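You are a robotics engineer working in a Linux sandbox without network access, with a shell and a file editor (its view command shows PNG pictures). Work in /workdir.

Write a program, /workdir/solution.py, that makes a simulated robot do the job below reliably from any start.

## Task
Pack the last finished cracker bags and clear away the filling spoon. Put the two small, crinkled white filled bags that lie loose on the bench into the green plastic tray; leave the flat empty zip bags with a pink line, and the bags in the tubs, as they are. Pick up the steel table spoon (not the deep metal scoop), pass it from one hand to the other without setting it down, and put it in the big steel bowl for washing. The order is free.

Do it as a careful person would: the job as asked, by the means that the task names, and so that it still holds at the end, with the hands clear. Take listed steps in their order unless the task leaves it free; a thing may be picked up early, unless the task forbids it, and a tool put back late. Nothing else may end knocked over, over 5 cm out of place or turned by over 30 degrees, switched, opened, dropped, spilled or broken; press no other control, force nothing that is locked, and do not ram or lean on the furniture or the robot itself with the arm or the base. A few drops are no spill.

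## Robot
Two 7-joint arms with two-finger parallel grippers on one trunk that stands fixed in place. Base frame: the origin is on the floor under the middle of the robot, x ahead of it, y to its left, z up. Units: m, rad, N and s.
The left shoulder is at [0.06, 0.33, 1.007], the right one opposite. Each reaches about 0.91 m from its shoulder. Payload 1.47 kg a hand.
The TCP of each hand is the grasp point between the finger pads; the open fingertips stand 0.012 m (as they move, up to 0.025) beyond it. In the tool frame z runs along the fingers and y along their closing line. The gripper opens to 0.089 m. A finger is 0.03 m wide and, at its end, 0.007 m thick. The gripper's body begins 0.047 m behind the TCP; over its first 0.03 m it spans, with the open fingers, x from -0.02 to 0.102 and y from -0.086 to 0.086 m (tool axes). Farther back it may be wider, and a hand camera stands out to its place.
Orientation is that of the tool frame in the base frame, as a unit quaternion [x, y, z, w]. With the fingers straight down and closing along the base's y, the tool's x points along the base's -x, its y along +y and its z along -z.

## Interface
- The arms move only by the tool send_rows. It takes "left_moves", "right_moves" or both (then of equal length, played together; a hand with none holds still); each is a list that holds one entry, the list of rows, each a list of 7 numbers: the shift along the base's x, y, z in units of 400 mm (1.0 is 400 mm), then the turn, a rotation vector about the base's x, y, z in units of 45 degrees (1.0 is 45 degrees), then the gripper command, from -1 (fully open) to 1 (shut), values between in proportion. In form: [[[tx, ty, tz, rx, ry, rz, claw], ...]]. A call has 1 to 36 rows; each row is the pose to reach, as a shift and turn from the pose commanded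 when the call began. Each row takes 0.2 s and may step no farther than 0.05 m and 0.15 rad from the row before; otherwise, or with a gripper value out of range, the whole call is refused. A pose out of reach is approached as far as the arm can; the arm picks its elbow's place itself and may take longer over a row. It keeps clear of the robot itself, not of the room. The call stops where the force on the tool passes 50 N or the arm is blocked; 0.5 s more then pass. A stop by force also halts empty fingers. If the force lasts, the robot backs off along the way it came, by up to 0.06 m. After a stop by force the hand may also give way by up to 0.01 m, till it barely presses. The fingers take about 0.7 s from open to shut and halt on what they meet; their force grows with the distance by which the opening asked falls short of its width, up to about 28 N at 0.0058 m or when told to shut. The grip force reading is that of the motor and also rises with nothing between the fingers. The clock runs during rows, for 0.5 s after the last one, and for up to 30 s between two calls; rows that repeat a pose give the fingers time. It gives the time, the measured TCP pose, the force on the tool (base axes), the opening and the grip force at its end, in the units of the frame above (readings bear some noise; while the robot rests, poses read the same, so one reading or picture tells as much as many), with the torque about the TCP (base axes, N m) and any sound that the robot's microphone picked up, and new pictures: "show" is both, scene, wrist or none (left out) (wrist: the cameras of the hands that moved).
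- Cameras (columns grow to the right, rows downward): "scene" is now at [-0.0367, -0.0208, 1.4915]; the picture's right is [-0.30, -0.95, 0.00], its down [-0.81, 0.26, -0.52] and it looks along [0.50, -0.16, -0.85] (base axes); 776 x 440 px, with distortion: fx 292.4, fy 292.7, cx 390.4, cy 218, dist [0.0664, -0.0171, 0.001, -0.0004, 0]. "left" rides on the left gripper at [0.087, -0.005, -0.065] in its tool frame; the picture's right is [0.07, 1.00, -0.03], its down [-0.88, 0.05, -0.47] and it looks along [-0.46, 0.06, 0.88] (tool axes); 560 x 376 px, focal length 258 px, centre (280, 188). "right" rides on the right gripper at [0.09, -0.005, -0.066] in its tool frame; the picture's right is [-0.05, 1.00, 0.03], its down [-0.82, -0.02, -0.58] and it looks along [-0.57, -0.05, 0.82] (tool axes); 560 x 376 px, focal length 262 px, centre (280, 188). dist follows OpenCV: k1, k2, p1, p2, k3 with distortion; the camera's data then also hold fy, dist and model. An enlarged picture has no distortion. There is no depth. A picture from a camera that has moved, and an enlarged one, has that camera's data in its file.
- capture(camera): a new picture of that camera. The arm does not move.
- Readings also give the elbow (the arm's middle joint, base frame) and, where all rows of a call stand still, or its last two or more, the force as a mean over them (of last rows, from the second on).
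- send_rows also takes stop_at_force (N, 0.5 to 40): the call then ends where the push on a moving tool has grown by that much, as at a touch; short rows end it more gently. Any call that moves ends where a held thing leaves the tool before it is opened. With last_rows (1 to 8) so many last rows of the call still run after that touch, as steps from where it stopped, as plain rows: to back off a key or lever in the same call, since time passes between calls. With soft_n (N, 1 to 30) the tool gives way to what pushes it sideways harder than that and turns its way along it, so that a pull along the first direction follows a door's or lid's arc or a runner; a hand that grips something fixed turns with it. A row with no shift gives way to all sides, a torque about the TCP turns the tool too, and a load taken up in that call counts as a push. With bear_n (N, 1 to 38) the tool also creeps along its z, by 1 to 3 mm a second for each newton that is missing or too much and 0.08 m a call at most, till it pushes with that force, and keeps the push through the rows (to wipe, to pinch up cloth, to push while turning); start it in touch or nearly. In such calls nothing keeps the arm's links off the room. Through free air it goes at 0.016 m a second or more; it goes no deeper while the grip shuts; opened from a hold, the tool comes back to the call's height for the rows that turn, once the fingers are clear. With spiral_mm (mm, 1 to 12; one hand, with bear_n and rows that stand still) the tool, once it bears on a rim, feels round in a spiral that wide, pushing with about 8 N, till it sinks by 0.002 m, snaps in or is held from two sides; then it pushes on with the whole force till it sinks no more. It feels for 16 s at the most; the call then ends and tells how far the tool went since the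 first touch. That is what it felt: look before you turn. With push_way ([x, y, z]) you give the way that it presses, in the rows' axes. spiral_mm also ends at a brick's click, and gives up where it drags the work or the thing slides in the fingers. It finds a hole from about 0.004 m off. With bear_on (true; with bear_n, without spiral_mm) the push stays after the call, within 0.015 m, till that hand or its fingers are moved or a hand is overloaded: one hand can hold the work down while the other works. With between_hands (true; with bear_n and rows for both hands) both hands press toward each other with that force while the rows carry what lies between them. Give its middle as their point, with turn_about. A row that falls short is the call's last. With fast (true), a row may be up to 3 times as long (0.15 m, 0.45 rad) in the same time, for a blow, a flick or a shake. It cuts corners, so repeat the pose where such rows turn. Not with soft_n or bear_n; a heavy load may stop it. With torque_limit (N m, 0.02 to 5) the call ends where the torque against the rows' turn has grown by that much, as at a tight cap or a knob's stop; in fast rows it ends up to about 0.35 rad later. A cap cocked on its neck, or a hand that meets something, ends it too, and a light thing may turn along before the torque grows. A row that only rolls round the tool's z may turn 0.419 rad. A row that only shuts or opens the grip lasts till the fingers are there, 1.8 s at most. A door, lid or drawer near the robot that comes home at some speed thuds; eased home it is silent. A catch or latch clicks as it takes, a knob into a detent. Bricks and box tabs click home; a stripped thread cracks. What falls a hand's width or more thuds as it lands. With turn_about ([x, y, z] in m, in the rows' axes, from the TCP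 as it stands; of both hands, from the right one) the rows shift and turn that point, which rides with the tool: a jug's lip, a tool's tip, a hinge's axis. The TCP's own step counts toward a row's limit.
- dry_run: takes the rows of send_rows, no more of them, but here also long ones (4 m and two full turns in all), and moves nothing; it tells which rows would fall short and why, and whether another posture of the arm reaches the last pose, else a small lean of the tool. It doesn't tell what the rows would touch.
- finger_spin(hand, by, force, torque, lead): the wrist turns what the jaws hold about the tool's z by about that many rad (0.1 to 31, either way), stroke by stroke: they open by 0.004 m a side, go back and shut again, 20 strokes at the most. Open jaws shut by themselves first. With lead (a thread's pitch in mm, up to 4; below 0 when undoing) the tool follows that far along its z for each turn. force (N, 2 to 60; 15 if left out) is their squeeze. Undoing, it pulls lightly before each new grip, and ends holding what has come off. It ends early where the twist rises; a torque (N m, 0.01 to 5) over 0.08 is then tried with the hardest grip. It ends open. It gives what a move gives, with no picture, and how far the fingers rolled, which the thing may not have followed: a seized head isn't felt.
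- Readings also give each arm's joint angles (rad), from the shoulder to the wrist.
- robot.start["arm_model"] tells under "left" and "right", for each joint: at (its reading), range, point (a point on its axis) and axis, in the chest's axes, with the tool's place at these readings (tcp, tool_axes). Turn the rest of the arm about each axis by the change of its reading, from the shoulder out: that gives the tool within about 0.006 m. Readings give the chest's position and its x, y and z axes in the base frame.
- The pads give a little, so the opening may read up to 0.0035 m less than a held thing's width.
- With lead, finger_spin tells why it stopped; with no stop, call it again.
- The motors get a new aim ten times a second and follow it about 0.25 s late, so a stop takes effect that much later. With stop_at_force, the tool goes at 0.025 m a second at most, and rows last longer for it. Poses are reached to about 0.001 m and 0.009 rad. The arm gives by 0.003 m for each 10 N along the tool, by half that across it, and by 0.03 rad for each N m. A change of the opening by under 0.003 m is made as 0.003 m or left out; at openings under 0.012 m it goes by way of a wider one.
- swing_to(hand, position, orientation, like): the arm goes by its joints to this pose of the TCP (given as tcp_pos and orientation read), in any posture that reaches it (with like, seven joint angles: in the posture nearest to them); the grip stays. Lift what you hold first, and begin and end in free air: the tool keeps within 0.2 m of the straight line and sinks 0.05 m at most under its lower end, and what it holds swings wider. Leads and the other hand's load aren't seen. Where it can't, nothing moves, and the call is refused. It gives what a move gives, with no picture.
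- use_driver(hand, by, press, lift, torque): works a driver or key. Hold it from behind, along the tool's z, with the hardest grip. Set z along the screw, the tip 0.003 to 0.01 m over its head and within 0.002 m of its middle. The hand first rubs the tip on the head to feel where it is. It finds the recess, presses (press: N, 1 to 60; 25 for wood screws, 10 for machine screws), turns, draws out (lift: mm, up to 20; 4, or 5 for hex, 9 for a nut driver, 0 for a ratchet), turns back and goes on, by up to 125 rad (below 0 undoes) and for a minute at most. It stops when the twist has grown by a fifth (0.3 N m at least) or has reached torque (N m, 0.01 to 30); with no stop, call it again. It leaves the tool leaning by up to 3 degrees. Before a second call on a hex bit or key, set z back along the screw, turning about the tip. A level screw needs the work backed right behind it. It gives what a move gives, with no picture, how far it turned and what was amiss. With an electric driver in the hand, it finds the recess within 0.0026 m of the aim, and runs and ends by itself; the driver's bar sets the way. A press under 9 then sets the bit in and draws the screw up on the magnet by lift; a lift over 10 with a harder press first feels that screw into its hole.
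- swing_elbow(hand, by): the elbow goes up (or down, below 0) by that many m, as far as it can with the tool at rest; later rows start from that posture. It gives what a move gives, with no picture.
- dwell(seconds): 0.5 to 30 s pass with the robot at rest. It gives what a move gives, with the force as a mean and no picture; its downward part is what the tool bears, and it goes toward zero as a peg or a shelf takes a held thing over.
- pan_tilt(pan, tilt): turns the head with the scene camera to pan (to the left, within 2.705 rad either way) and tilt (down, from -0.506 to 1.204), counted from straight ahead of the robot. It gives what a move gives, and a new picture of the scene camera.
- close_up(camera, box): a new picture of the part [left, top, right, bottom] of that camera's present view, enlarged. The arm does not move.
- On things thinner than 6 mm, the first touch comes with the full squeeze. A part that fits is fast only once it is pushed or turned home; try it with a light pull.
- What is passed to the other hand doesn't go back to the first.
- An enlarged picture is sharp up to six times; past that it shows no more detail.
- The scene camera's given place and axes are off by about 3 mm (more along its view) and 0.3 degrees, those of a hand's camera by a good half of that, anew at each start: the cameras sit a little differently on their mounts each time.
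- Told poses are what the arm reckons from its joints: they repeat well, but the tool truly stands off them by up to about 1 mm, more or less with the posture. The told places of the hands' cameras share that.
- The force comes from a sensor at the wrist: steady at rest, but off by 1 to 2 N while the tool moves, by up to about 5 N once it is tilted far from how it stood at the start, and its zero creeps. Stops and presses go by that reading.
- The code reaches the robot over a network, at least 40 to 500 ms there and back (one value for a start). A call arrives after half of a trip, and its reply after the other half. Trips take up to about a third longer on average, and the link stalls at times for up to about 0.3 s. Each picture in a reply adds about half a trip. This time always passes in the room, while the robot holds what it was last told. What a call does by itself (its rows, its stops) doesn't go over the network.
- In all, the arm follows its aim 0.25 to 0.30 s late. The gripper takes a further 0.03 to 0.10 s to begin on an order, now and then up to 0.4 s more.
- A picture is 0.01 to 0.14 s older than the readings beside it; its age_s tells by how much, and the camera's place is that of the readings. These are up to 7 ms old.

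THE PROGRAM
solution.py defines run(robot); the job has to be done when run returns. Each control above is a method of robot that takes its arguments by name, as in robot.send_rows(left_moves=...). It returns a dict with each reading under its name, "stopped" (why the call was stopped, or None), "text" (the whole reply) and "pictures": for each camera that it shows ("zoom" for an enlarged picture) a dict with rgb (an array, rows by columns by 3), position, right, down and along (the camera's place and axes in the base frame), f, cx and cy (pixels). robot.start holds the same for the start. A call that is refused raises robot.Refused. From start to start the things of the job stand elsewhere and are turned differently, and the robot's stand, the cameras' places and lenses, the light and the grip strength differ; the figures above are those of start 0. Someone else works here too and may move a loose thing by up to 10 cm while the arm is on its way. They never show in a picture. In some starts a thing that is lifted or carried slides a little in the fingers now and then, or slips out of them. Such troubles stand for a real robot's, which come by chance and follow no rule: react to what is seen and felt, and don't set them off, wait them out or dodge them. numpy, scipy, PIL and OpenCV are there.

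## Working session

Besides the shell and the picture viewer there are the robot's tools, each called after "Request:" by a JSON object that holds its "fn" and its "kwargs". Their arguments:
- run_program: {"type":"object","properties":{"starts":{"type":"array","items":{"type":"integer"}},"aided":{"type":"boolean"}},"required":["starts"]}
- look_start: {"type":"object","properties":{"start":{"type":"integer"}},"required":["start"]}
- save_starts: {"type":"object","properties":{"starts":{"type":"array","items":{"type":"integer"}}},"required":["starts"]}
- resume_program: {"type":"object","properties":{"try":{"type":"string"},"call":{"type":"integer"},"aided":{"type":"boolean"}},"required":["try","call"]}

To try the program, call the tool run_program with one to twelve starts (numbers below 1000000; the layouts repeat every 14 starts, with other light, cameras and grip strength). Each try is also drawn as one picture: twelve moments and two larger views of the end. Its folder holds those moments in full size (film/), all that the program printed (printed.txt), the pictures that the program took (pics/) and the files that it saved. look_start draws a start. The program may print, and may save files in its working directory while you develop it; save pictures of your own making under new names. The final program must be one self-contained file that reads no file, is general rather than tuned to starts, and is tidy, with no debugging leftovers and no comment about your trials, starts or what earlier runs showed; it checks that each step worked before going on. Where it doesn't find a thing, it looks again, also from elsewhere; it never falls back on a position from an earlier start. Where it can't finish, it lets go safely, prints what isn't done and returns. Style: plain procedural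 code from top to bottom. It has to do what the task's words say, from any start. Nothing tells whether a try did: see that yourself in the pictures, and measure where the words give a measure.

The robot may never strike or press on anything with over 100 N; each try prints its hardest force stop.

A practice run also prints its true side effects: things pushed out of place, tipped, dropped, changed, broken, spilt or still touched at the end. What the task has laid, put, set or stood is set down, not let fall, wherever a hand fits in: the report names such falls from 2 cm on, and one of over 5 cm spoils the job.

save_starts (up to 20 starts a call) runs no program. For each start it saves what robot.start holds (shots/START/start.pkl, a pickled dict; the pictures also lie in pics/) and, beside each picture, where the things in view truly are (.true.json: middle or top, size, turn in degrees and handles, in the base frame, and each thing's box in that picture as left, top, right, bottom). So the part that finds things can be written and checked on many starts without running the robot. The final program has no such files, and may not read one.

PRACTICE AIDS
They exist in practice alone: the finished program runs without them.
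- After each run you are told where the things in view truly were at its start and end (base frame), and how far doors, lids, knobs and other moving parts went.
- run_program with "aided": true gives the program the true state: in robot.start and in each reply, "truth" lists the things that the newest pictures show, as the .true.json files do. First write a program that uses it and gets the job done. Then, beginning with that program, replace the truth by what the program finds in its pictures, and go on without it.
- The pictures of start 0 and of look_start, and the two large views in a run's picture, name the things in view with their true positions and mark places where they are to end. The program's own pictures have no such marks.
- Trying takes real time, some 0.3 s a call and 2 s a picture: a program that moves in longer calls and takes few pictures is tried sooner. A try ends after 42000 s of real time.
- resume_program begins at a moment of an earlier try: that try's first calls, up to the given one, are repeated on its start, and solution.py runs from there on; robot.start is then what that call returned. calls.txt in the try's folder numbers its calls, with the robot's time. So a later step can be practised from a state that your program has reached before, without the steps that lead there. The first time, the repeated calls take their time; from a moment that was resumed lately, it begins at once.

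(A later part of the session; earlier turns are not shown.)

```bash
cd /workdir/dev && cat p4_job.py
```

```text
# ---------------------------------------------------------------- finding things

def map_room(job, views, centre, half):
    """Fill in the bowl, the tray and the tubs from some views, as far as they show them."""
    job["bowl"] = find_bowl(job, views, centre, half) or job["bowl"]
    if job["bowl"]:
        job["bench"] = job["bowl"]["place"][2]
    job["tray"] = find_tray(job, views, centre, half) or job["tray"]
    job["tubs"] = find_tubs(job, views, centre, half) or job["tubs"]


def overview(job, target, distance=0.45):
    """A picture from above by whichever hand gets there, or else by the head."""
    first = nearest_hand(job, target)
    for hand in (first, OTHER[first]):
        try:
            park(job, OTHER[hand])
            return look_from_above(job, hand, target, distance)
        except Failed:
            continue
    return look_with_head(job, target)


def survey(job):
    """Find the bowl, the tray and the tubs, and first leads to the loose things."""
    views = [make_view(job, picture) for picture in job["now"]["pictures"].values()]
    pan = job["now"]["head pan, tilt"][0]
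    for turn in (None, 0.0, 0.7, -0.7, 1.4, -1.4):
        if turn is not None:
            target = 0.65 * level(pan + turn) + job["bench"] * UP
            views += [look_with_head(job, target), overview(job, target, 0.5)]
        map_room(job, views, 0.45 * level(pan), 1.0)
        if job["bowl"] and job["tray"]:
            break
    else:
        raise Missing("the bowl or the tray is nowhere to be seen")
    middle = (job["bowl"]["place"] + job["tray"]["place"]) / 2
    views.append(overview(job, middle + TUB_RIM * UP, 0.38))
    job["tubs"] = find_tubs(job, views, middle, 0.65) or job["tubs"]
    close = [overview(job, job[name]["place"]) for name in ("tray", "bowl")]
    map_room(job, views + close, middle, 0.65)
    for name in ("bag", "spoon"):
        note_leads(job, name, [hit for view in views[:1] + close for hit in find_loose(job, name, view, middle, 0.55)])
    return True


def note_leads(job, name, hits):
    """Put the places of new hits, best first, at the head of the places to look for a thing."""
    for hit in sorted(hits, key=lambda hit: hit["score"]):
        job["leads"][name] = [hit["place"]] + [lead for lead in job["leads"][name] if apart(lead, hit["place"]) > 0.05]


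def put_lead_last(job, name):
    job["leads"][name].append(job["leads"][name].pop(0))


def search(job, name):
    """A loose thing, looked for where it was last seen and then from places all round."""
    leads, hits = job["leads"][name][:3] or [job["bowl"]["place"]], []
    around = sorted(leads[0] + 0.25 * level(np.arange(6) * np.pi / 3), key=np.linalg.norm)
    viewpoints = [(place, 0.42) for place in leads + around] + [(place, 0.3) for place in leads]
    for place, distance in viewpoints:
        hits += find_loose(job, name, overview(job, at_height(place, job["bench"]), distance), place, 0.36, 0.5)
        if any(hit["score"] > 0.72 for hit in hits):
            break
    if not hits:
        raise Missing(f"no loose {name} is to be seen")
    note_leads(job, name, hits)
    return max(hits, key=lambda hit: hit["score"])


def relocate(job, hand, name, distance, view=None):
    """Find the bowl or the tray anew, in a given view or else from above; returns the view that showed it."""
    finder = {"bowl": find_bowl, "tray": find_tray}[name]
    for extra in (0.0, 0.08, 0.2):
        view = view or look_from_above(job, hand, job[name]["place"], distance + extra)
        found = finder(job, [view], job[name]["place"], 0.36)
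        if found:
            job[name] = found
            return view
        view = None
    raise Failed(f"the {name} is no longer to be seen")


# ---------------------------------------------------------------- picking up

def grasp_poses(job, hand, place, yaws, opening):
    """Tool poses that put the shut fingertips just over the bench at a place, with their costs."""
    yaw, twist, lean = every(yaws, np.radians([0, -7, 7, -14, 14]), np.radians([0, 15, 30, 40, -15]))
    turns = hand_down(yaw + twist, lean)
    heights = job["bench"] + 0.002 + 0.013 * np.abs(np.sin(lean))
    positions = at_height(place, 0.0) + heights[:, None] * UP - fingertip(0.03) * turns[:, :, 2]
    cost = strain(job, hand, positions, turns, opening=opening) + 3 * np.abs(twist) + np.abs(lean)
    return positions, turns, cost


def aim(job, hand, name, thing, grasps):
    """Hover over a thing, looking and correcting until it lies under the fingers; returns it and the grasp."""
    for looks in range(8):
        (position, turn), (positions, turns, cost) = pose_of(job, hand), grasps(job, hand, thing)
        turned = angle_between(turns, turn)
        cost += 0.2 * (turned > 0.1) * (looks > 0)
        best = cost.argmin()
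        over = looks > 0 and apart(position, positions[best]) < 0.025 and turned[best] < 0.3
        if over and np.isfinite(cost[best]) and np.linalg.norm(position - 0.06 * UP - positions[best]) < 0.006:
            return thing, positions[best], turns[best]
        travel(job, hand, positions + (0.06 if over else 0.14) * UP, turns, cost, f"to the {name}")
        expected = thing["place"]
        hits = find_loose(job, name, look(job, hand), expected, 0.22)
        if not hits:
            put_lead_last(job, name)
            raise Failed(f"the {name} is not where it seemed to be")
        thing = max(hits, key=lambda hit: hit["score"] - 4 * apart(hit["place"], expected))
        note_leads(job, name, [thing])
    raise Failed(f"the {name} does not keep still")


def lowest_fingertip(job, hand):
    position, turn = pose_of(job, hand)
    return position[2] + fingertip(opening_of(job, hand)) * turn[2, 2] - 0.013 * abs(turn[2, 0])


def feel_bench(job, hand, position, turn):
    """Lower the open fingers astride a thing until they meet the bench, then raise them to the grasp's height."""
    above_bench, doubt = position[2] - job["bench"], job["bench doubt"]
    move_straight(job, hand, position + (0.025 + doubt) * UP, turn, step=0.012)
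    if not touch(job, hand, -UP, 0.05 + 2 * doubt, 3.0):
        raise Failed("the fingers found no bench under them")
    felt = lowest_fingertip(job, hand)
    if felt > job["bench"] + doubt:
        job["bench doubt"] += 0.004
        raise Failed("a finger came down on something")
    if not job["clear spots"] or felt < job["bench"]:
        for thing in [job["bowl"], job["tray"]] + job["tubs"]:
            job["bench"] = thing["place"][2] = felt
    job["bench doubt"] = 0.004
    job["clear spots"].append(at_height(position, felt))
    move_straight(job, hand, at_height(position, felt + above_bench), turn, step=0.005)


def thing_balls(name):
    """Rows of x, y, z, radius in a thing's own frame: x along it (toward the spoon's head), z up from where it lay."""
    if name == "bag":
        return np.column_stack(every([-0.032, 0, 0.032], [-0.014, 0.014], [0.012], [0.016]))
    along = np.linspace(-0.089, 0.083, 12)
    radius = np.clip(np.interp(along, SPOON[:, 0], SPOON[:, 1]), 0.005, 0.011)
    return np.column_stack([along, 0 * along, np.interp(along, SPOON[:, 0], SPOON[:, 2]) - radius / 3, radius])


def grip_on(job, hand, thing):
    """The tool's pose in the frame of a thing that lies on the bench between its fingers."""
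    position, turn = pose_of(job, hand)
    frame = spin(np.arctan2(turn[1, 0], turn[0, 0]))
    return (position - at_height(thing["place"], job["bench"])) @ frame * [1, 0, 1], frame.T @ turn


def note_held(job, hand, name, grip):
    """Note a thing as a hand's load; grip is the tool's pose in the thing's frame."""
    balls = thing_balls(name)
    job["held"][hand], job["grip"][hand] = name, grip
    job["load"][hand] = np.column_stack([(balls[:, :3] - grip[0]) @ grip[1], balls[:, 3]])


def still_held(job, hand):
    """Whether a hand has its load: the spoon keeps the fingers apart, a soft bag shows in the camera."""
    if job["held"][hand] == "spoon":
        return 0.001 < opening_of(job, hand) < 0.025
    return white_in_fingers(look(job, hand), *pose_of(job, hand)) > 0.35


def check_held(job, hand, moment):
    if not still_held(job, hand):
        raise Failed(f"the {job['held'][hand]} is not in the {hand} hand {moment}")


def let_go(job, hand, opening):
    set_grip(job, hand, opening)
    job["held"][hand], job["load"][hand] = None, NO_LOAD


def lift(job, hand, height):
    move_straight(job, hand, pose_of(job, hand)[0] + height * UP, step=0.012)


# ---------------------------------------------------------------- the bags

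def bag_grasps(job, hand, bag):
    """Grasps under a bag's bulge: as upright and as low as can be, with the fingers' lowest corners at its middle."""
    positions, turns, cost = grasp_poses(job, hand, bag["place"], [bag["yaw"], bag["yaw"] + np.pi], BAG_OPENING)
    slopes = turns[:, 2, 0]
    shifts = at_height(np.clip(0.03 * slopes, -0.01, 0.01)[:, None] * turns[:, :, 0], -0.0015)
    return positions + shifts, turns, cost + 2 * np.abs(slopes)


def pick_bag(job, hand, bag):
    """Take a bag across its width, without squeezing what is in it."""
    set_grip(job, hand, BAG_OPENING)
    bag, position, turn = aim(job, hand, "bag", bag, bag_grasps)
    feel_bench(job, hand, position, turn)
    if white_in_fingers(look(job, hand), *pose_of(job, hand)) < 0.7:
        raise Failed("the bag is not between the fingers")
    set_grip(job, hand, BAG_GRIP)
    note_held(job, hand, "bag", grip_on(job, hand, bag))
    lift(job, hand, 0.08)
    check_held(job, hand, "after lifting")
    job["bags lifted"] += 1


def count_packed(job):
    """How many bags lie in the tray, by the area that they cover; too few call for looks from either side."""
    hand = job["packing hand"]
    set_grip(job, hand, FULL_OPENING)
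    covered = covered_in_tray(job, relocate(job, hand, "tray", 0.42))
    middle, one_bag = job["tray"]["place"], BAG_LENGTH * BAG_WIDTH / 0.003 ** 2
    aside = 0.15 * np.cross(UP, job["arms"][hand]["shoulder"] - middle)
    for target in (middle + aside, middle - aside):
        if round(len(covered) / one_bag) < min(2, job["bags lifted"]):
            covered = max(covered, covered_in_tray(job, overview(job, target, 0.38)), key=len)
    job["packed"] = covered - middle
    return min(round(len(covered) / one_bag), job["bags lifted"])


def place_bag(job, hand):
    """Set the held bag down on a free part of the tray's floor, without the fingers jogging the tray."""
    relocate(job, hand, "tray", 0.3)
    tray = job["tray"]
    along, across, yaw, lean = every(np.linspace(-0.09, 0.09, 7), [-0.048, 0.048],
                                     np.radians(np.arange(0, 360, 15)), np.radians([0, 12, 24, 36, 48]))
    turns = hand_down(tray["yaw"] + yaw, lean)
    offsets = np.column_stack([along, across, TRAY_FLOOR + 0.004 + 0.015 * np.sin(lean)]) @ spin(tray["yaw"]).T
    positions = tray["place"] + offsets - fingertip(BAG_GRIP) * turns[:, :, 2]
    cost = strain(job, hand, positions, turns, opening=BAG_RELEASE) + 2 * lean + 3 * np.abs(along) + np.abs(np.sin(yaw))
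    if len(job["packed"]):
        cost += 60 * np.maximum(0.06 - apart(offsets[:, None], job["packed"]).min(1), 0)
    index = travel(job, hand, positions + 0.09 * UP, turns, cost, "to the tray", step=0.025)
    move_straight(job, hand, positions[index] + 0.05 * UP, step=0.012)
    touch(job, hand, -UP, 0.05, 3.0)
    if pose_of(job, hand)[0][2] > positions[index, 2] + 0.03:
        raise Failed("the bag met something above the tray's floor")
    let_go(job, hand, BAG_RELEASE)
    lift(job, hand, 0.1)


def pack_bag(job):
    """Return whether both bags lie in the tray; if they don't, move a loose one there."""
    if job["bags lifted"] and count_packed(job) >= 2:
        return True
    bag = search(job, "bag")
    hand = job["packing hand"] = nearest_hand(job, bag["place"], job["tray"]["place"])
    park(job, OTHER[hand])
    pick_bag(job, hand, bag)
    place_bag(job, hand)
    put_lead_last(job, "bag")
    return False


# ---------------------------------------------------------------- the spoon

def spoon_grasps(job, hand, spoon):
    return grasp_poses(job, hand, spoon["place"] + NECK * level(spoon["yaw"]), [spoon["yaw"]], SPOON_OPENING)


def look_at_neck_grip(job, hand, grip):
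    """The grip on the spoon's neck as the hand's camera shows it; the expected one where the picture is unclear."""
    view = look({**job, "load": dict.fromkeys(HANDS, NO_LOAD)}, hand)
    score, seen = fit_spoon_in_fingers(view, *pose_of(job, hand))
    pinch = seen[0] + 0.012 * seen[1][:, 2]
    if score < 0.25 or score > 0.45 and abs(pinch[0] - NECK) > 0.02:
        raise Failed(f"the {hand} hand doesn't have the spoon by its neck")
    return seen if score > 0.45 else grip


def pick_spoon(job, hand, spoon):
    """Take the spoon by its neck, which leaves the handle for the other hand."""
    set_grip(job, hand, SPOON_OPENING)
    spoon, position, turn = aim(job, hand, "spoon", spoon, spoon_grasps)
    feel_bench(job, hand, position, turn)
    set_grip(job, hand, 0.0)
    note_held(job, hand, "spoon", look_at_neck_grip(job, hand, grip_on(job, hand, spoon)))
    lift(job, hand, 0.06)
    check_held(job, hand, "after lifting")


def handle_grips(leans):
    """Tool poses on the spoon's handle, in the spoon's frame; they lean away from the head."""
    turns = hand_down(np.pi, -np.asarray(leans))
    point = np.array([HANDLE, 0, np.interp(HANDLE, SPOON[:, 0], SPOON[:, 2])])
    return point - HANDLE_DEPTH * turns[..., 2], turns


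def plan_handover(job, giver):
    """Poses for passing the spoon, low over the cleared bench: both hands' poses, the taker's lean and costs."""
    taker, grip = OTHER[giver], job["grip"][giver]
    shoulders = np.array([job["arms"][hand]["shoulder"] for hand in (giver, taker)])
    places = make_grid(pose_of(job, giver)[0], 0.6, 0.04).reshape(-1, 2)
    reach = apart(places[:, None], shoulders)
    places = places[(reach.min(1) > 0.3) & (reach.max(1) < 0.8) & (places[:, 0] > 0.25)]
    detour = apart(places[:, None], np.array(job["clear spots"])).min(1)
    spot, height, yaw, pitch, lean = every(np.argsort(detour)[:40:2], [0.07, 0.13, 0.2],
                                           np.radians(np.arange(-60, 61, 20)), np.radians([-15, 0, 15]),
                                           np.radians([32, 45]))
    sag = max(0.0, np.arcsin(grip[1][2, 0]))
    spot, pitch, lean = spot.astype(int), pitch + sag, lean + sag
    origins = np.column_stack([places[spot], job["bench"] + height])
    ways = shoulders[0] - shoulders[1]
    frames = spin(np.arctan2(ways[1], ways[0]) + yaw, pitch)
    offsets, turns = handle_grips(lean)
    giving = origins + frames @ grip[0], frames @ grip[1]
    taking = origins + (frames @ offsets[..., None])[..., 0], frames @ turns
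    cost = 5 * detour[spot] + 4 * height + 0.5 * np.abs(pitch) + 1.5 * lean
    cost += strain(job, giver, *giving)
    fit = np.flatnonzero(np.isfinite(cost))
    joints, _ = posture(job["arms"][giver], giving[0][fit], giving[1][fit])
    other = arm_balls(job["arms"][giver], joints, hand_balls(0.008))
    for back in (0.0, STAND_OFF):
        positions = taking[0][fit] - back * taking[1][fit, :, 2]
        cost[fit] += strain(job, taker, positions, taking[1][fit], opening=HANDLE_OPENING, other=other)
    return giving, taking, lean, cost


def hand_over(job, giver):
    """Pass the spoon to the other hand, which takes it by the handle."""
    taker = OTHER[giver]
    set_grip(job, taker, HANDLE_OPENING)
    for _ in range(3):
        planned = job["grip"][giver]
        giving, taking, leans, cost = plan_handover(job, giver)
        index = travel(job, giver, *giving, cost, "to the meeting place", step=0.02)
        check_held(job, giver, "at the meeting place")
        note_held(job, giver, "spoon", look_at_neck_grip(job, giver, planned))
        if angle_between(planned[1], job["grip"][giver][1]) < 0.25:
            break
    position, turn = taking[0][index], taking[1][index]
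    travel(job, taker, (position - STAND_OFF * turn[:, 2])[None], turn[None], [0.0], "to the spoon")
    check_held(job, giver, "at the meeting place")
    if slide(job, taker, position, step=0.005, stop_at_force=8.0):
        raise Failed(f"the {taker} hand met something on its way to the handle")
    set_grip(job, taker, 0.0)
    if opening_of(job, taker) < 0.001:
        raise Failed(f"the {taker} hand missed the handle")
    note_held(job, taker, "spoon", handle_grips(leans[index]))
    let_go(job, giver, SPOON_OPENING)
    position, turn = pose_of(job, giver)
    move_straight(job, giver, position - STAND_OFF * turn[:, 2], step=0.012)
    check_held(job, taker, "after the other hand let go")


def lower_spoon(job, hand, goal):
    """Lower the spoon until it rests; one that has swung down in the fingers is then tipped back about its head."""
    if not touch(job, hand, -UP, pose_of(job, hand)[0][2] - goal[2] + 0.05, 2.5):
        raise Failed("the spoon found nothing to rest on")
    position, turn = pose_of(job, hand)
    early, to_tip = position[2] - goal[2], turn @ job["load"][hand][-1, :3]
    if early > 0.015:
        length = np.linalg.norm(to_tip)
        pitches = np.linspace(np.arcsin(min(1, (early + 0.015 - to_tip[2]) / length)), np.arcsin(-to_tip[2] / length))
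        arc = goal + to_tip - length * spin(np.arctan2(to_tip[1], to_tip[0]), pitches)[:, :, 0]
        if not slide(job, hand, arc[0], step=0.005, stop_at_force=4.0):
            play(job, hand, arc, np.tile(turn, (len(arc), 1, 1)), 0.005, stop_at_force=4.0)
    if pose_of(job, hand)[0][2] > goal[2] + 0.035:
        raise Failed("the spoon met something too high up to be let go")


def bowl_poses(grip):
    """Tool poses that rest the spoon's head in a bowl at the origin, with the costs of their tilt and height."""
    balls = thing_balls("spoon")
    yaw, pitch, roll, shift = every(np.radians(np.arange(0, 360, 20)), np.radians([15, 22, 29, 36, 44, 52, 60]),
                                    np.radians([0, -20, 20]), [-0.035, -0.025, -0.015, -0.005, 0.005])
    frames = spin(yaw, pitch, roll)
    origins = shift[:, None] * level(yaw)
    centres = origins[:, None] + balls[:, :3] @ frames.transpose(0, 2, 1)
    floor = np.interp(np.linalg.norm(centres[..., :2], axis=2) + 0.7 * balls[:, 3], *BOWL_WALL.T)
    origins[:, 2] = (floor + 0.7 * balls[:, 3] - centres[..., 2]).max(1)
    return origins + frames @ grip[0], frames @ grip[1], 50 * origins[:, 2] + np.abs(roll)


def lay_in_bowl(job, hand):
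    """Lower the spoon into the bowl until it rests there, and let go."""
    offsets, turns, pose_cost = bowl_poses(job["grip"][hand])
    for _ in range(5):
        place = job["bowl"]["place"]
        cost = pose_cost + sum(strain(job, hand, place + offsets + rise * UP, turns, opening=SPOON_RELEASE,
                                      into_bowl=True) for rise in (0.0, 0.06, 0.12))
        if job["bowl"]["held by"]:
            to_holder = pose_of(job, OTHER[hand])[0] - place
            cost += 100 * np.abs(offsets[:, :2] @ to_holder[:2])
        hovers = place + at_height(offsets, BOWL_RIM + 0.175)
        index = travel(job, hand, hovers, turns, cost + strain(job, hand, hovers, turns), "to the bowl", step=0.025)
        before = look(job, hand)
        check_held(job, hand, "over the bowl")
        in_view = job["bowl"]["held by"] or relocate(job, hand, "bowl", 0.38, before) is before
        if in_view and apart(job["bowl"]["place"], place) < 0.015:
            break
    else:
        raise Failed("the bowl does not keep still")
    hover, goal = pose_of(job, hand)[0], job["bowl"]["place"] + offsets[index]
    try:
        move_straight(job, hand, goal + 0.105 * UP, step=0.012)
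        lower_spoon(job, hand, goal)
        let_go(job, hand, SPOON_RELEASE)
    finally:
        slide(job, hand, hover, turns[index], step=0.012)
    if new_edges_in_bowl(job, before, look(job, hand)) < 0.0002:
        raise Failed("the spoon is not to be seen in the bowl")


def rim_grips(azimuths, sides):
    """Tool poses on the rim of a bowl at the origin, the fingers along its wall and the camera to one side."""
    radius, height = RIM_GRIP
    return at_height(radius * level(azimuths), height), spin(azimuths, RIM_LEAN) @ hand_down(sides * np.pi / 2)


def pick_bowl(job, hand):
    """Grip the bowl's rim on the side of the hand's shoulder."""
    set_grip(job, hand, RIM_OPENING)
    relocate(job, hand, "bowl", 0.38)
    toward = job["arms"][hand]["shoulder"] - job["bowl"]["place"]
    swings, sides = every(np.radians(np.arange(-45, 46, 15)), [-1, 1])
    offsets, turns = rim_grips(np.arctan2(toward[1], toward[0]) + swings, sides)
    positions = job["bowl"]["place"] + offsets
    cost = strain({**job, "bowl": None}, hand, positions, turns) + 0.3 * np.abs(swings)
    index = travel(job, hand, positions - 0.08 * turns[:, :, 2], turns, cost, "to the bowl's rim")
    if touch(job, hand, turns[index, :, 2], 0.08, 4.0):
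        raise Failed("a finger came down on the bowl's rim")
    set_grip(job, hand, 0.0)
    job["bowl"].update({"held by": hand, "home": (job["bowl"]["place"], *pose_of(job, hand)), "trip": None})


def plan_bowl_trip(job, hand):
    """A route that brings the lifted bowl into the other hand's reach, and where the bowl then is."""
    place, (position, turn) = job["bowl"]["place"], pose_of(job, hand)
    radii, azimuths = every([0.045, 0.1], np.radians(np.arange(0, 360, 30)))
    wall = place + at_height(radii[:, None] * level(azimuths), radii) - position
    loaded = {**job, "load": {**job["load"], hand: np.insert(wall @ turn, 3, 0.04, axis=1)}}
    reach, bearing, yaw = every([0.66, 0.70], np.radians(np.arange(-70, 71, 4)), np.radians(np.arange(-120, 121, 15)))
    places = at_height(job["arms"][OTHER[hand]]["shoulder"] + reach[:, None] * level(bearing), place[2])
    positions, turns = places + spin(yaw) @ (position - place), spin(yaw) @ turn
    in_the_way = reach - apart(positions, job["arms"][OTHER[hand]]["shoulder"])
    cramped = np.maximum(0.38 - apart(places, job["arms"][hand]["shoulder"]), 0)
    cost = strain(loaded, hand, positions, turns) + apart(places, place) + 0.1 * np.abs(yaw)
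    cost += 2 * in_the_way + 10 * cramped
    for index in cheapest(cost, 12):
        route = plan_route(loaded, hand, positions[index], turns[index], heights=[0.0])
        if route:
            return route, places[index]
    raise Failed("there is no clear way to bring the bowl to the spoon")


def bring_bowl(job, hand):
    """Hold the bowl out to the hand with the spoon, which can't reach it."""
    park(job, OTHER[hand])
    pick_bowl(job, hand)
    bowl = job["bowl"]
    home, position, turn = bowl["home"]
    away = min([home - tub["place"] for tub in job["tubs"]] or [position - home], key=np.linalg.norm)
    shift = at_height(0.12 * away / np.linalg.norm(away[:2]), 0.1)
    lift(job, hand, 0.03)
    move_straight(job, hand, position + shift, turn, step=0.012)
    if opening_of(job, hand) < 0.0005:
        raise Failed("the bowl did not come up with the fingers")
    bowl["place"] = home + shift
    bowl["trip"], bowl["place"] = plan_bowl_trip(job, hand)
    follow(job, hand, bowl["trip"], step=0.014)


def return_bowl(job):
    """Take a held bowl back the way it came, once the other arm is clear of it, and set it down where it stood."""
    bowl, hand = job["bowl"], job["bowl"]["held by"]
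    home, position, turn = bowl["home"]
    park(job, OTHER[hand])
    if bowl["trip"]:
        reached = np.linalg.norm(bowl["trip"][0] - pose_of(job, hand)[0], axis=1).argmin()
        follow(job, hand, [poses[reached::-1] for poses in bowl["trip"][:2]], step=0.014)
        bowl["trip"] = None
    move_straight(job, hand, position + 0.03 * UP, turn, step=0.012)
    touch(job, hand, -UP, 0.05, 6.0)
    set_grip(job, hand, RIM_OPENING)
    job["bowl"] = {"place": home, "held by": None}
    move_straight(job, hand, position - 0.08 * turn[:, 2], step=0.012)


def fetch_spoon(job):
    """Pick the spoon up and pass it on, if possible to the hand nearer the bowl."""
    spoon = search(job, "spoon")
    giver = OTHER[nearest_hand(job, job["bowl"]["place"])]
    if apart(spoon["place"], job["arms"][giver]["shoulder"]) > EASY_REACH:
        giver = OTHER[giver]
    park(job, OTHER[giver])
    pick_spoon(job, giver, spoon)
    hand_over(job, giver)


def clear_spoon(job):
    """Get the spoon from the bench into the bowl, by way of both hands."""
    if "spoon" not in job["held"].values():
        fetch_spoon(job)
    hand = next(hand for hand in HANDS if job["held"][hand])
    park(job, OTHER[hand])
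    if apart(job["bowl"]["place"], job["arms"][hand]["shoulder"]) > FULL_REACH:
        bring_bowl(job, OTHER[hand])
    lay_in_bowl(job, hand)
    return True


# ---------------------------------------------------------------- the whole job

def put_back(job, hand):
    """Set what a hand holds down on a place where something was picked up."""
    spots, (offset, turn) = np.array(job["clear spots"][::-1]), job["grip"][hand]
    spot, yaw, pitch = every(range(len(spots)), np.radians(np.arange(0, 360, 20)), np.radians([0, 12, 24, 36, 48]))
    frames = spin(yaw, pitch)
    positions, turns = spots[spot.astype(int)] + frames @ offset + 0.08 * np.sin(pitch)[:, None] * UP, frames @ turn
    cost = strain(job, hand, positions, turns) + 3 * pitch + 0.2 * spot
    index = travel(job, hand, positions + 0.09 * UP, turns, cost, "to set its load down", step=0.02)
    if job["held"][hand] == "spoon":
        lower_spoon(job, hand, positions[index])
    else:
        touch(job, hand, -UP, 0.09, 3.0)


def back_off(job, hand):
    """Open a hand that is shut on nothing, and draw it back from what it is close to."""
    if not job["held"][hand] and opening_of(job, hand) < 0.025:
        set_grip(job, hand, SPOON_OPENING)
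    position, turn = pose_of(job, hand)
    if position[2] < job["bench"] + 0.09 or clearance(job, hand, joints_of(job, hand)[None])[0] < 0.01:
        slide(job, hand, position - STAND_OFF * turn[:, 2], step=0.012)


def unload(job, hand):
    """Free a hand of its load, unless there is no place within its reach to set it down."""
    if still_held(job, hand):
        if apart(job["clear spots"], job["arms"][hand]["shoulder"]).min() > FULL_REACH:
            return
        put_back(job, hand)
    job["leads"][job["held"][hand]].insert(0, pose_of(job, hand)[0])
    let_go(job, hand, min(opening_of(job, hand) + 0.03, FULL_OPENING))
    lift(job, hand, 0.05)


def recover(job):
    """Back both hands off what they are close to, and put back what they hold."""
    holder = job["bowl"] and job["bowl"]["held by"]
    for hand in sorted(HANDS, key=lambda hand: bool(job["held"][hand])):
        if hand != holder:
            back_off(job, hand)
    if holder:
        return_bowl(job)
    for hand in HANDS:
        if job["held"][hand]:
            unload(job, hand)


def rest(job):
    if job["bowl"]["held by"]:
        return_bowl(job)
    for hand in HANDS:
        park(job, hand)
    return not any(job["held"].values())


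def keep_trying(job, step, attempts):
    """Repeat a step until it reports success, tidying up after each failure."""
    troubles, job["repeats"] = [], 0
    for _ in range(attempts):
        try:
            if job["troubled"]:
                recover(job)
                job["troubled"] = False
            if step(job):
                return True
        except Failed as trouble:
            print(f"Trouble: {trouble}.")
            job["troubled"], job["repeats"] = True, troubles.count(str(trouble))
            troubles.append(str(trouble))
            if isinstance(trouble, Missing):
                break
    return False


def new_job(robot):
    start = robot.start
    job = {"robot": robot, "now": dict(start), "arms": {hand: read_arm(start, hand) for hand in HANDS},
           "head": start["pictures"]["scene"]["position"], "cameras": {}, "claw": dict.fromkeys(HANDS, -1.0),
           "held": dict.fromkeys(HANDS), "grip": {}, "load": dict.fromkeys(HANDS, NO_LOAD),
           "bench": BENCH_GUESS, "bench doubt": 0.008, "clear spots": [], "bowl": None, "tray": None, "tubs": [],
           "leads": {"bag": [], "spoon": []}, "packed": [], "bags lifted": 0, "troubled": False, "repeats": 0}
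    for hand in HANDS:
        (position, turn), picture = pose_of(job, hand), start["pictures"][hand]
        job["cameras"][hand] = (picture["position"] - position) @ turn, picture["along"] @ turn
    return job


def run(robot):
    job = new_job(robot)
    if not keep_trying(job, survey, 2):
        print("Not done: neither the bags nor the spoon, since the bowl or the tray was not found.")
        return
    if not keep_trying(job, pack_bag, 12):
        print("Not done: the two bags were not both seen to be in the tray.")
    if not keep_trying(job, clear_spoon, 8):
        print("Not done: the spoon was not seen to be in the bowl.")
    if not keep_trying(job, rest, 3):
        print("Not done: the hands are not both empty and at rest.")
```

```bash
cd /workdir/dev && cat p9_log.py; cat seg.py stats.py vw.py edit.py
```

```text
# ======== development logging (not part of the final program)
import time as _time, traceback as _tb, sys as _sys
_N = [0]
import builtins as _bi
def print(*a):
    with open('log.txt', 'a') as _h: _bi.print(*a, file=_h)
    if not str(a[0]).startswith(' '): _bi.print(f"#{_N[0]}", *a)
def _f(x, n=3): return np.round(np.asarray(x, float), n).tolist()
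_TRUTH = {}
def _truth(reply):
    for t in reply.get("truth") or []:
        if t['name'] not in ('small clear tub', 'fresh cracker bag', 'spoon', 'green tray', 'mixing bowl', 'steel mixing bowl') or t['name'] == 'steel mixing bowl' and not t.get('tilt'): continue
        s = f"{t['name']} {t.get('centre', t.get('top'))} yaw {t.get('yaw')} tilt {t.get('tilt')}"
        if s not in _TRUTH:
            _TRUTH[s] = 1; print("        TRUTH", s)
_command = command
def command(job, name, **arguments):
    _before = dict(job['now'])
    try: reply = _command(job, name, **arguments)
    except Exception as e: print('REFUSED', name, str(e)[:300]); raise
    _N[0] += 1
    who = "<".join(fr.name for fr in _tb.extract_stack()[-2:-9:-1] if fr.name not in ('wrapped', 'play', 'slide', 'follow', 'run', '<module>', '<listcomp>', 'keep_trying'))[:60]
    hands = [h for h in HANDS if h + "_moves" in arguments]
    s = f"  #{_N[0]} t={job['now']['time']:.1f} {name} {arguments.get('camera', '')} [{who}]"
    if name == 'swing_to': h = arguments['hand']; s += f" {h} like {_f(arguments['like'], 1)} elbow {_before[h + '_elbow'][2]} -> {job['now'][h + '_elbow'][2]} tcp moved {_f(np.subtract(job['now'][h + '_tcp_pos'], _before[h + '_tcp_pos']), 4)} q {_f(_before[h + '_joint angles'], 1)} -> {_f(joints_of(job, h), 1)} dt {job['now']['time'] - _before['time']:.1f}"
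    for h in hands:
        n = job['now']; s += f" {h[0].upper()} rows {len(arguments[h + '_moves'][0])} p{_f(n[h + '_tcp_pos'], 4)} w{n[h + '_width']} g{n[h + '_grasp_force']} F{n[h + '_contact_force']} q7 {n[h + '_joint angles'][6]} room {joint_room(job['arms'][h], joints_of(job, h)):.2f} gap {clearance(job, h, joints_of(job, h)[None], into_bowl=True)[0]:.3f}"
    if reply.get("stopped"): s += " STOP " + reply["stopped"][:160]
    for k in reply:
        if 'sound' in k or 'heard' in k: s += f" {k}={reply[k]}"
    print(s); _truth(reply)
    return reply
def _wrap(name, show):
    fn = globals()[name]
    def wrapped(*a, **k):
        t0 = _time.process_time(); r = fn(*a, **k)
        print(f"      {name} ({_time.process_time() - t0:.1f}s):", show(r, a)); return r
    globals()[name] = wrapped
_hits = lambda r, a: [(_f(h['place'][:2]), round(float(np.degrees(h['yaw']))), round(h['score'], 2)) for h in r]
_thing = lambda r, a: r and {k: (_f(v) if v is not None and not isinstance(v, str) else v) for k, v in r.items()}
_wrap('find_loose', lambda r, a: (a[1], _hits(r, a))); _wrap('new_edges_in_bowl', lambda r, a: round(r, 5)); _wrap('find_bowl', _thing); _wrap('find_tray', _thing)
_wrap('find_tubs', lambda r, a: [_thing(t, a) for t in r]); _wrap('fit_spoon_in_fingers', lambda r, a: (round(r[0], 2), 'sag', round(float(np.degrees(np.arcsin(r[1][1][2, 0])))), 'pinch', _f(r[1][0] + 0.012 * r[1][1][:, 2])))
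_wrap('white_in_fingers', lambda r, a: round(float(r), 2)); _wrap('lowest_fingertip', lambda r, a: round(r, 4)); _wrap('count_packed', lambda r, a: (r, len(a[0]['packed']))); _wrap('covered_in_tray', lambda r, a: round(len(r) / 634, 2))
_wrap('plan_handover', lambda r, a: (int(np.isfinite(r[-1]).sum()), round(r[-1].min(), 2)))
_wrap('fit_rim', lambda r, a: (round(r[0], 2), _f(r[1]), round(float(r[2]), 3)))
_run = run
def run(robot):
    _truth(robot.start); t0 = _time.process_time()
    try: _run(robot)
    except Exception as e: print(' ' + _tb.format_exc()); print('CRASH', repr(e)[:200])
    print("cpu", round(_time.process_time() - t0, 1))
import pickle as _pk, copy as _copy
_make_view = make_view
def make_view(job, picture):
    state = {k: _copy.deepcopy(v) for k, v in job.items() if k not in ('robot', 'now')}
    state['now'] = {k: v for k, v in job['now'].items() if k not in ('pictures', 'arm_model')}
    who = [fr.name for fr in _tb.extract_stack()[-2:-9:-1]]
    cam = 'scene' if picture['rgb'].shape[1] > 700 else min(HANDS, key=lambda h: np.linalg.norm(pose_of(job, h)[0] - picture['position']))
    _pk.dump({'job': state, 'picture': picture, 'who': who, 'cam': cam}, open(f"v{_N[0]:03d}_{cam}.pkl", 'wb'))
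    return _make_view(job, picture)
import sys,re
run=None
for a in sys.argv[1:]:
    if '_' in a: run=a; print('=====',a); continue
    lo,hi=map(int,a.split('-')); n=0
    for l in open(f'/workdir/runs/{run}/log.txt'):
        m=re.match(r'\s+#(\d+) ',l)
        if m: n=int(m.group(1))
        if lo<=n<=hi:
            l=re.sub(r'\[([a-z_]+)(<[a-z_]+)?[a-z_<]*\]',r'[\1\2]',l.strip()).replace('send_rows  ','').replace('move_straight<','ms<').replace(', ',',')
            l=re.sub(r' q7 \S+ room \S+','',l); l=re.sub(r'STOP stopped in (row \d+) \(\w+ hand\): the',r'STOP \1',l)
            print(l[:175])
import sys,re,glob
for d in sorted(glob.glob('/workdir/runs/'+sys.argv[1])):
    s=open(d+'/log.txt').read()
    g=lambda p:' '.join(re.findall(p,s))
    fall=''
    m=re.search(r'TRUTH spoon \[[^\]]*, ([\d.]+)\] yaw \S+ tilt (\d+)(?:(?!TRUTH spoon).)*?set_grip<let_go<lay_in_bowl(?:.*?TRUTH spoon \[[^\]]*, ([\d.]+)\])?',s,re.S)
    if m: fall=f"fall {float(m.group(1))-float(m.group(3) or m.group(1)):.3f}/{m.group(2)}"
    F=max((sum(float(x)**2 for x in f.split(','))**.5 for f in re.findall(r' F\[([^\]]*)\]',s)),default=0)
    print(d.split('/')[-1],'| white',g(r'white_in_fingers \S+ (\S+)').replace('1.0','1'),'| fit',' '.join(a+'/'+b for a,b in re.findall(r"fit_spoon_in_fingers \S+ \((\S+), 'sag', (\S+),",s)),'| n',g(r'count_packed \S+ \(\d, (\d+)'),'| edges',g(r'new_edges_in_bowl \S+ (\S+)'),fall,'| F %.0f'%F,g(r'TRUTH steel mixing bowl .* tilt (\d+)'))
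import sys,glob,pickle,numpy as np,cv2
from PIL import Image
exec(open('/workdir/dev/clean.py').read())
def loadv(f):
    d=pickle.load(open(f,'rb')); job=d['job']; return job,make_view(job,d['picture']),d
def fn(spec):
    r,n=spec.split(':'); return glob.glob(f'/workdir/runs/{r}/v{int(n):03d}_*.pkl')[0]
if __name__=='__main__':
    out=[]; plain='-p' in sys.argv; run=None
    for a in sys.argv[1:]:
        if a=='-p': continue
        if not a.isdigit(): run=a; continue
        job,v,d=loadv(fn(f'{run}:{a}'))
        im=v['rgb'] if plain else np.hstack([v['rgb'],(np.dstack([v['pink'],v['green'],v['white']])*255*(0.3+0.7*v['seen'][...,None])).astype(np.uint8)])
        im=cv2.resize(im,(560 if plain else 840,376 if plain else 282),interpolation=cv2.INTER_AREA).copy(); cv2.putText(im,f'{run}:{a}',(4,14),0,0.45,(255,255,0)); out.append(im)
    c=3 if plain else 2
    while len(out)%c: out.append(out[0]*0)
    Image.fromarray(np.vstack([np.hstack(out[i:i+c]) for i in range(0,len(out),c)])).save('/tmp/m.png')
def sub(fn,a,b):
    s=open(fn).read(); assert a in s,(fn,a); open(fn,'w').write(s.replace(a,b))
def between(fn,a,b,new):
    s=open(fn).read(); i=s.index(a); j=s.index(b,i) if b else len(s); open(fn,'w').write(s[:i]+new+s[j:])
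```

Request:
{"fn": "run_program", "kwargs": {"starts": [0,1,3,10,7], "aided": true}}

```text
start 0: the program ran to its end; ended at 273 s after 112 calls; force stops 0; side effects: none; picture: runs/023_start0/film.png
truly, at the start (base frame, m): fresh cracker bag middle [0.439, -0.039, 0.733], turned 15.0 degrees; green tray top [0.894, -0.175, 0.727], turned -1.0 degrees; fresh cracker bag middle [0.545, -0.049, 0.733], turned -91.0 degrees; spoon middle [0.428, -0.177, 0.732], turned -13.0 degrees; mixing bowl top [0.393, 0.162, 0.727], turned -13.0 degrees; mixed cracker bag middle [0.589, 0.184, 0.911], turned -111.0 degrees; mixed cracker bag middle [0.569, 0.117, 0.888], turned -78.0 degrees; mixed cracker bag middle [0.626, 0.124, 0.911], turned -92.0 degrees; mixed cracker bag middle [0.627, 0.092, 0.92], turned 153.0 degrees; mixed cracker bag middle [0.632, 0.182, 0.917], turned -172.0 degrees; steel mixing bowl middle [0.393, 0.162, 0.785], turned -13.0 degrees; mixed cracker bag middle [0.581, 0.177, 0.854], turned -124.0 degrees; mixed cracker bag middle [0.598, 0.153, 0.863], turned -80.0 degrees; mixed cracker bag middle [0.636, 0.129, 0.892], turned 151.0 degrees; mixed cracker bag middle [0.613, 0.055, 0.876], turned -41.0 degrees; mixed cracker bag middle [0.659, 0.226, 0.89], turned -168.0 degrees
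truly, at the end (base frame, m): fresh cracker bag middle [0.841, -0.136, 0.736]; fresh cracker bag middle [0.806, -0.224, 0.735]; spoon middle [0.428, -0.177, 0.732], turned -13.0 degrees; mixing bowl top [0.393, 0.162, 0.727], turned -13.0 degrees
#29 set on zip [0.626, -0.09, 0.723]
#111 cpu 49.3

start 1: the program ran to its end; ended at 215 s after 91 calls; force stops 0; side effects: none; picture: runs/023_start1/film.png
truly, at the start (base frame, m): fresh cracker bag middle [0.568, 0.039, 0.726], turned 59.0 degrees; green tray top [0.89, -0.469, 0.72], turned -36.0 degrees; fresh cracker bag middle [0.615, -0.069, 0.726], turned 119.0 degrees; spoon middle [0.43, -0.023, 0.725], turned 146.0 degrees; mixing bowl top [0.718, 0.225, 0.72], turned -59.0 degrees; mixed cracker bag middle [0.809, -0.082, 0.896], turned 14.0 degrees; mixed cracker bag middle [0.773, -0.027, 0.869], turned -87.0 degrees
truly, at the end (base frame, m): fresh cracker bag middle [0.874, -0.396, 0.729]; fresh cracker bag middle [0.793, -0.461, 0.729]; spoon middle [0.43, -0.023, 0.725], turned 146.0 degrees; mixing bowl top [0.718, 0.225, 0.72], turned -59.0 degrees
#28 set on zip [0.721, -0.233, 0.716]
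#90 cpu 42.7

start 3: the program ran to its end; ended at 223 s after 95 calls; force stops 0; side effects: none; picture: runs/023_start3/film.png
truly, at the start (base frame, m): fresh cracker bag middle [0.364, -0.172, 0.737], turned 52.0 degrees; green tray top [0.933, -0.309, 0.731], turned -177.0 degrees; fresh cracker bag middle [0.483, -0.198, 0.737], turned 85.0 degrees; spoon middle [0.352, -0.273, 0.736], turned 9.0 degrees; mixing bowl top [0.347, 0.083, 0.731], turned 99.0 degrees; mixed cracker bag middle [0.536, 0.056, 0.915], turned -115.0 degrees; mixed cracker bag middle [0.511, -0.009, 0.893], turned -81.0 degrees; mixed cracker bag middle [0.568, -0.038, 0.924], turned 150.0 degrees; mixed cracker bag middle [0.569, -0.006, 0.915], turned -95.0 degrees; mixed cracker bag middle [0.578, 0.051, 0.921], turned -176.0 degrees; mixed cracker bag middle [0.543, 0.024, 0.867], turned -83.0 degrees; mixed cracker bag middle [0.579, -0.001, 0.896], turned 148.0 degrees; mixed cracker bag middle [0.527, 0.05, 0.858], turned -128.0 degrees; mixed cracker bag middle [0.552, -0.074, 0.88], turned -45.0 degrees; mixed cracker bag middle [0.618, -0.031, 0.914], turned -1.0 degrees; mixed cracker bag middle [0.598, -0.026, 0.875], turned -117.0 degrees
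truly, at the end (base frame, m): fresh cracker bag middle [0.879, -0.36, 0.74]; fresh cracker bag middle [0.876, -0.264, 0.74]; spoon middle [0.352, -0.273, 0.736], turned 9.0 degrees; mixing bowl top [0.347, 0.083, 0.731], turned 99.0 degrees
#27 set on zip [0.663, -0.263, 0.727]
#94 cpu 44.8

start 10: the program ran to its end; ended at 219 s after 89 calls; force stops 0; side effects: none; picture: runs/023_start10/film.png
truly, at the start (base frame, m): fresh cracker bag middle [0.228, 0.648, 0.739], turned 93.0 degrees; green tray top [0.581, 0.376, 0.733], turned -41.0 degrees; fresh cracker bag middle [0.368, 0.693, 0.739], turned 72.0 degrees; spoon middle [0.178, 0.83, 0.738], turned 47.0 degrees
truly, at the end (base frame, m): fresh cracker bag middle [0.548, 0.333, 0.742]; green tray top [0.581, 0.376, 0.733], turned -41.0 degrees; fresh cracker bag middle [0.612, 0.404, 0.741]; mixed cracker bag middle [0.563, 0.663, 0.87], turned 157.0 degrees; mixed cracker bag middle [0.511, 0.732, 0.882], turned -81.0 degrees; mixed cracker bag middle [0.632, 0.656, 0.913], turned 19.0 degrees; mixed cracker bag middle [0.519, 0.719, 0.832], turned -65.0 degrees; mixed cracker bag middle [0.582, 0.707, 0.844], turned 41.0 degrees; empty zip bag middle [0.444, 0.546, 0.73], its own corners [[0.41, 0.501, 0.73], [0.471, 0.496, 0.73], [0.479, 0.588, 0.731], [0.417, 0.593, 0.729]], 100% lying open; empty zip bag middle [0.449, 0.563, 0.731], its own corners [[0.424, 0.512, 0.731], [0.486, 0.519, 0.731], [0.475, 0.61, 0.731], [0.413, 0.603, 0.729]], 100% lying open; empty zip bag middle [0.46, 0.578, 0.732], its own corners [[0.515, 0.563, 0.732], [0.496, 0.622, 0.732], [0.408, 0.594, 0.73], [0.427, 0.535, 0.732]], 100% lying open; mixed cracker bag middle [0.619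, 0.707, 0.864], turned 152.0 degrees; empty zip bag middle [0.467, 0.62, 0.733], its own corners [[0.504, 0.662, 0.732], [0.443, 0.671, 0.732], [0.43, 0.58, 0.732], [0.491, 0.571, 0.733]], 100% lying open; mixed cracker bag middle [0.632, 0.675, 0.824], turned -159.0 degrees; mixed cracker bag middle [0.539, 0.69, 0.778], turned -43.0 degrees; small clear tub middle [0.601, 0.756, 0.851], turned -41.0 degrees
#28 set on zip [0.395, 0.579, 0.73]
#88 cpu 43.4

start 7: the program ran to its end; ended at 231 s after 95 calls; force stops 0; side effects: none; picture: runs/023_start7/film.png
truly, at the start (base frame, m): fresh cracker bag middle [0.487, 0.094, 0.721], turned 61.0 degrees; green tray top [0.885, -0.372, 0.715], turned -34.0 degrees; fresh cracker bag middle [0.611, 0.022, 0.721], turned -127.0 degrees; spoon middle [0.445, 0.01, 0.72], turned -24.0 degrees; mixing bowl top [0.653, 0.285, 0.715], turned -38.0 degrees; steel mixing bowl middle [0.653, 0.285, 0.774], turned -38.0 degrees; mixed cracker bag middle [0.739, 0.119, 0.877], turned -118.0 degrees; mixed cracker bag middle [0.767, 0.062, 0.909], turned 113.0 degrees; mixed cracker bag middle [0.733, 0.043, 0.864], turned -81.0 degrees; mixed cracker bag middle [0.787, 0.087, 0.899], turned -132.0 degrees; mixed cracker bag middle [0.797, 0.157, 0.9], turned -151.0 degrees; mixed cracker bag middle [0.738, 0.101, 0.812], turned -125.0 degrees; mixed cracker bag middle [0.784, 0.127, 0.851], turned -120.0 degrees; mixed cracker bag middle [0.774, -0.008, 0.891], turned 19.0 degrees; mixed cracker bag middle [0.786, 0.157, 0.842], turned -164.0 degrees; empty zip bag middle [0.666, -0.144, 0.712], its own corners [[0.632, -0.189, 0.712], [0.694, -0.193, 0.713], [0.7, -0.101, 0.713], [0.638, -0.098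, 0.711]], 100% lying open
truly, at the end (base frame, m): fresh cracker bag middle [0.807, -0.384, 0.724]; spoon middle [0.445, 0.01, 0.72], turned -24.0 degrees; mixing bowl top [0.653, 0.285, 0.715], turned -38.0 degrees
#31 set on zip [0.702, -0.179, 0.712]
#94 cpu 43.5
```

```bash
cd /workdir/dev && export OMP_NUM_THREADS=1 OPENBLAS_NUM_THREADS=1; python stats.py '023*'; for s in 0 1 3 10 7; do echo == $s; grep -E "find_loose|covered_in|Trouble|TRUTH fresh" ../runs/023_start$s/log.txt | cut -c1-150 | grep -v "'spoon'" | tail -n 32 | grep -v TRUTH; done
```

```text
023_start0 | white 1 1 1 1 1 1 | fit  | n 0 758 1315 | edges   | F 2 
023_start1 | white 1 1 1 1 1 1 | fit  | n 0 610 1262 | edges   | F 2 
023_start10 | white 1 1 1 1 1 1 | fit  | n 0 613 1274 | edges   | F 1 
023_start3 | white 1 1 1 1 1 1 | fit  | n 0 666 1284 | edges   | F 1 
023_start7 | white 1 1 1 1 1 1 | fit  | n 0 690 1347 | edges   | F 1 
== 0
      covered_in_tray (0.0s): 0.99
      covered_in_tray (0.0s): 1.2
      covered_in_tray (0.0s): 1.0
      find_loose (0.4s): ('bag', [([0.617, -0.073], 71, 0.5)])
      find_loose (0.4s): ('bag', [([0.627, -0.095], 158, 0.57)])
      find_loose (0.2s): ('bag', [])
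      find_loose (0.3s): ('bag', [])
      find_loose (0.4s): ('bag', [])
      find_loose (0.4s): ('bag', [])
      find_loose (0.4s): ('bag', [([0.614, -0.076], 71, 0.52)])
      find_loose (0.4s): ('bag', [([0.627, -0.097], 158, 0.73), ([0.811, 0.007], 109, 0.53)])
      find_loose (0.3s): ('bag', [([0.624, -0.094], 158, 0.71)])
      find_loose (0.3s): ('bag', [([0.624, -0.094], 158, 0.73)])
      covered_in_tray (0.0s): 2.07
== 1
      covered_in_tray (0.0s): 0.0
      covered_in_tray (0.0s): 0.0
      covered_in_tray (0.0s): 0.0
      find_loose (0.4s): ('bag', [([0.614, -0.072], 29, 0.94), ([0.717, -0.235], 121, 0.69), ([0.756, -0.128], 149, 0.56)])
      find_loose (0.3s): ('bag', [([0.614, -0.072], 29, 0.97)])
      find_loose (0.3s): ('bag', [([0.614, -0.072], 29, 0.98)])
      covered_in_tray (0.0s): 0.96
      covered_in_tray (0.0s): 0.74
      covered_in_tray (0.0s): 0.95
      find_loose (0.4s): ('bag', [([0.719, -0.236], 121, 0.74), ([0.883, -0.207], 66, 0.57), ([0.759, -0.133], 150, 0.54)])
      find_loose (0.3s): ('bag', [([0.72, -0.234], 120, 0.77)])
      find_loose (0.3s): ('bag', [([0.719, -0.233], 120, 0.76)])
      covered_in_tray (0.0s): 1.99
== 3
      covered_in_tray (0.0s): 0.0
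      covered_in_tray (0.0s): 0.0
      find_loose (0.4s): ('bag', [([0.481, -0.199], 175, 0.91), ([0.656, -0.267], 122, 0.69), ([0.605, -0.157], 11, 0.54)])
      find_loose (0.2s): ('bag', [([0.481, -0.197], 175, 0.94)])
      find_loose (0.2s): ('bag', [([0.481, -0.197], 175, 0.94)])
      covered_in_tray (0.0s): 1.05
      covered_in_tray (0.0s): 0.0
      covered_in_tray (0.0s): 1.01
      find_loose (0.4s): ('bag', [([0.658, -0.265], 122, 0.67), ([0.747, -0.13], 111, 0.53)])
      find_loose (0.4s): ('bag', [([0.658, -0.267], 122, 0.74)])
      find_loose (0.2s): ('bag', [([0.66, -0.268], 122, 0.71)])
      find_loose (0.3s): ('bag', [([0.66, -0.267], 122, 0.73)])
      covered_in_tray (0.0s): 2.03
== 10
      covered_in_tray (0.0s): 0.0
      covered_in_tray (0.0s): 0.0
      find_loose (0.3s): ('bag', [([0.229, 0.648], 3, 0.93), ([0.39, 0.584], 122, 0.84)])
      find_loose (0.2s): ('bag', [([0.229, 0.647], 3, 0.97)])
      find_loose (0.2s): ('bag', [([0.229, 0.647], 3, 0.97)])
      covered_in_tray (0.0s): 0.93
      covered_in_tray (0.0s): 0.97
      covered_in_tray (0.0s): 0.93
      find_loose (0.4s): ('bag', [([0.392, 0.584], 122, 0.82), ([0.467, 0.627], 85, 0.52)])
      find_loose (0.3s): ('bag', [([0.391, 0.582], 122, 0.77)])
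      find_loose (0.3s): ('bag', [([0.391, 0.582], 122, 0.75)])
      covered_in_tray (0.0s): 2.01
== 7
      covered_in_tray (0.0s): 0.0
      covered_in_tray (0.0s): 0.0
      covered_in_tray (0.0s): 0.0
      find_loose (0.4s): ('bag', [([0.489, 0.091], 152, 0.94)])
      find_loose (0.2s): ('bag', [([0.486, 0.095], 151, 0.97)])
      find_loose (0.2s): ('bag', [([0.486, 0.095], 151, 0.96)])
      covered_in_tray (0.0s): 0.91
      covered_in_tray (0.0s): 1.09
      covered_in_tray (0.0s): 0.85
      find_loose (0.4s): ('bag', [([0.708, -0.18], 150, 0.8), ([0.862, -0.123], 68, 0.62)])
      find_loose (0.3s): ('bag', [([0.706, -0.18], 150, 0.87)])
      find_loose (0.3s): ('bag', [([0.706, -0.182], 150, 0.85)])
      covered_in_tray (0.0s): 2.12
```

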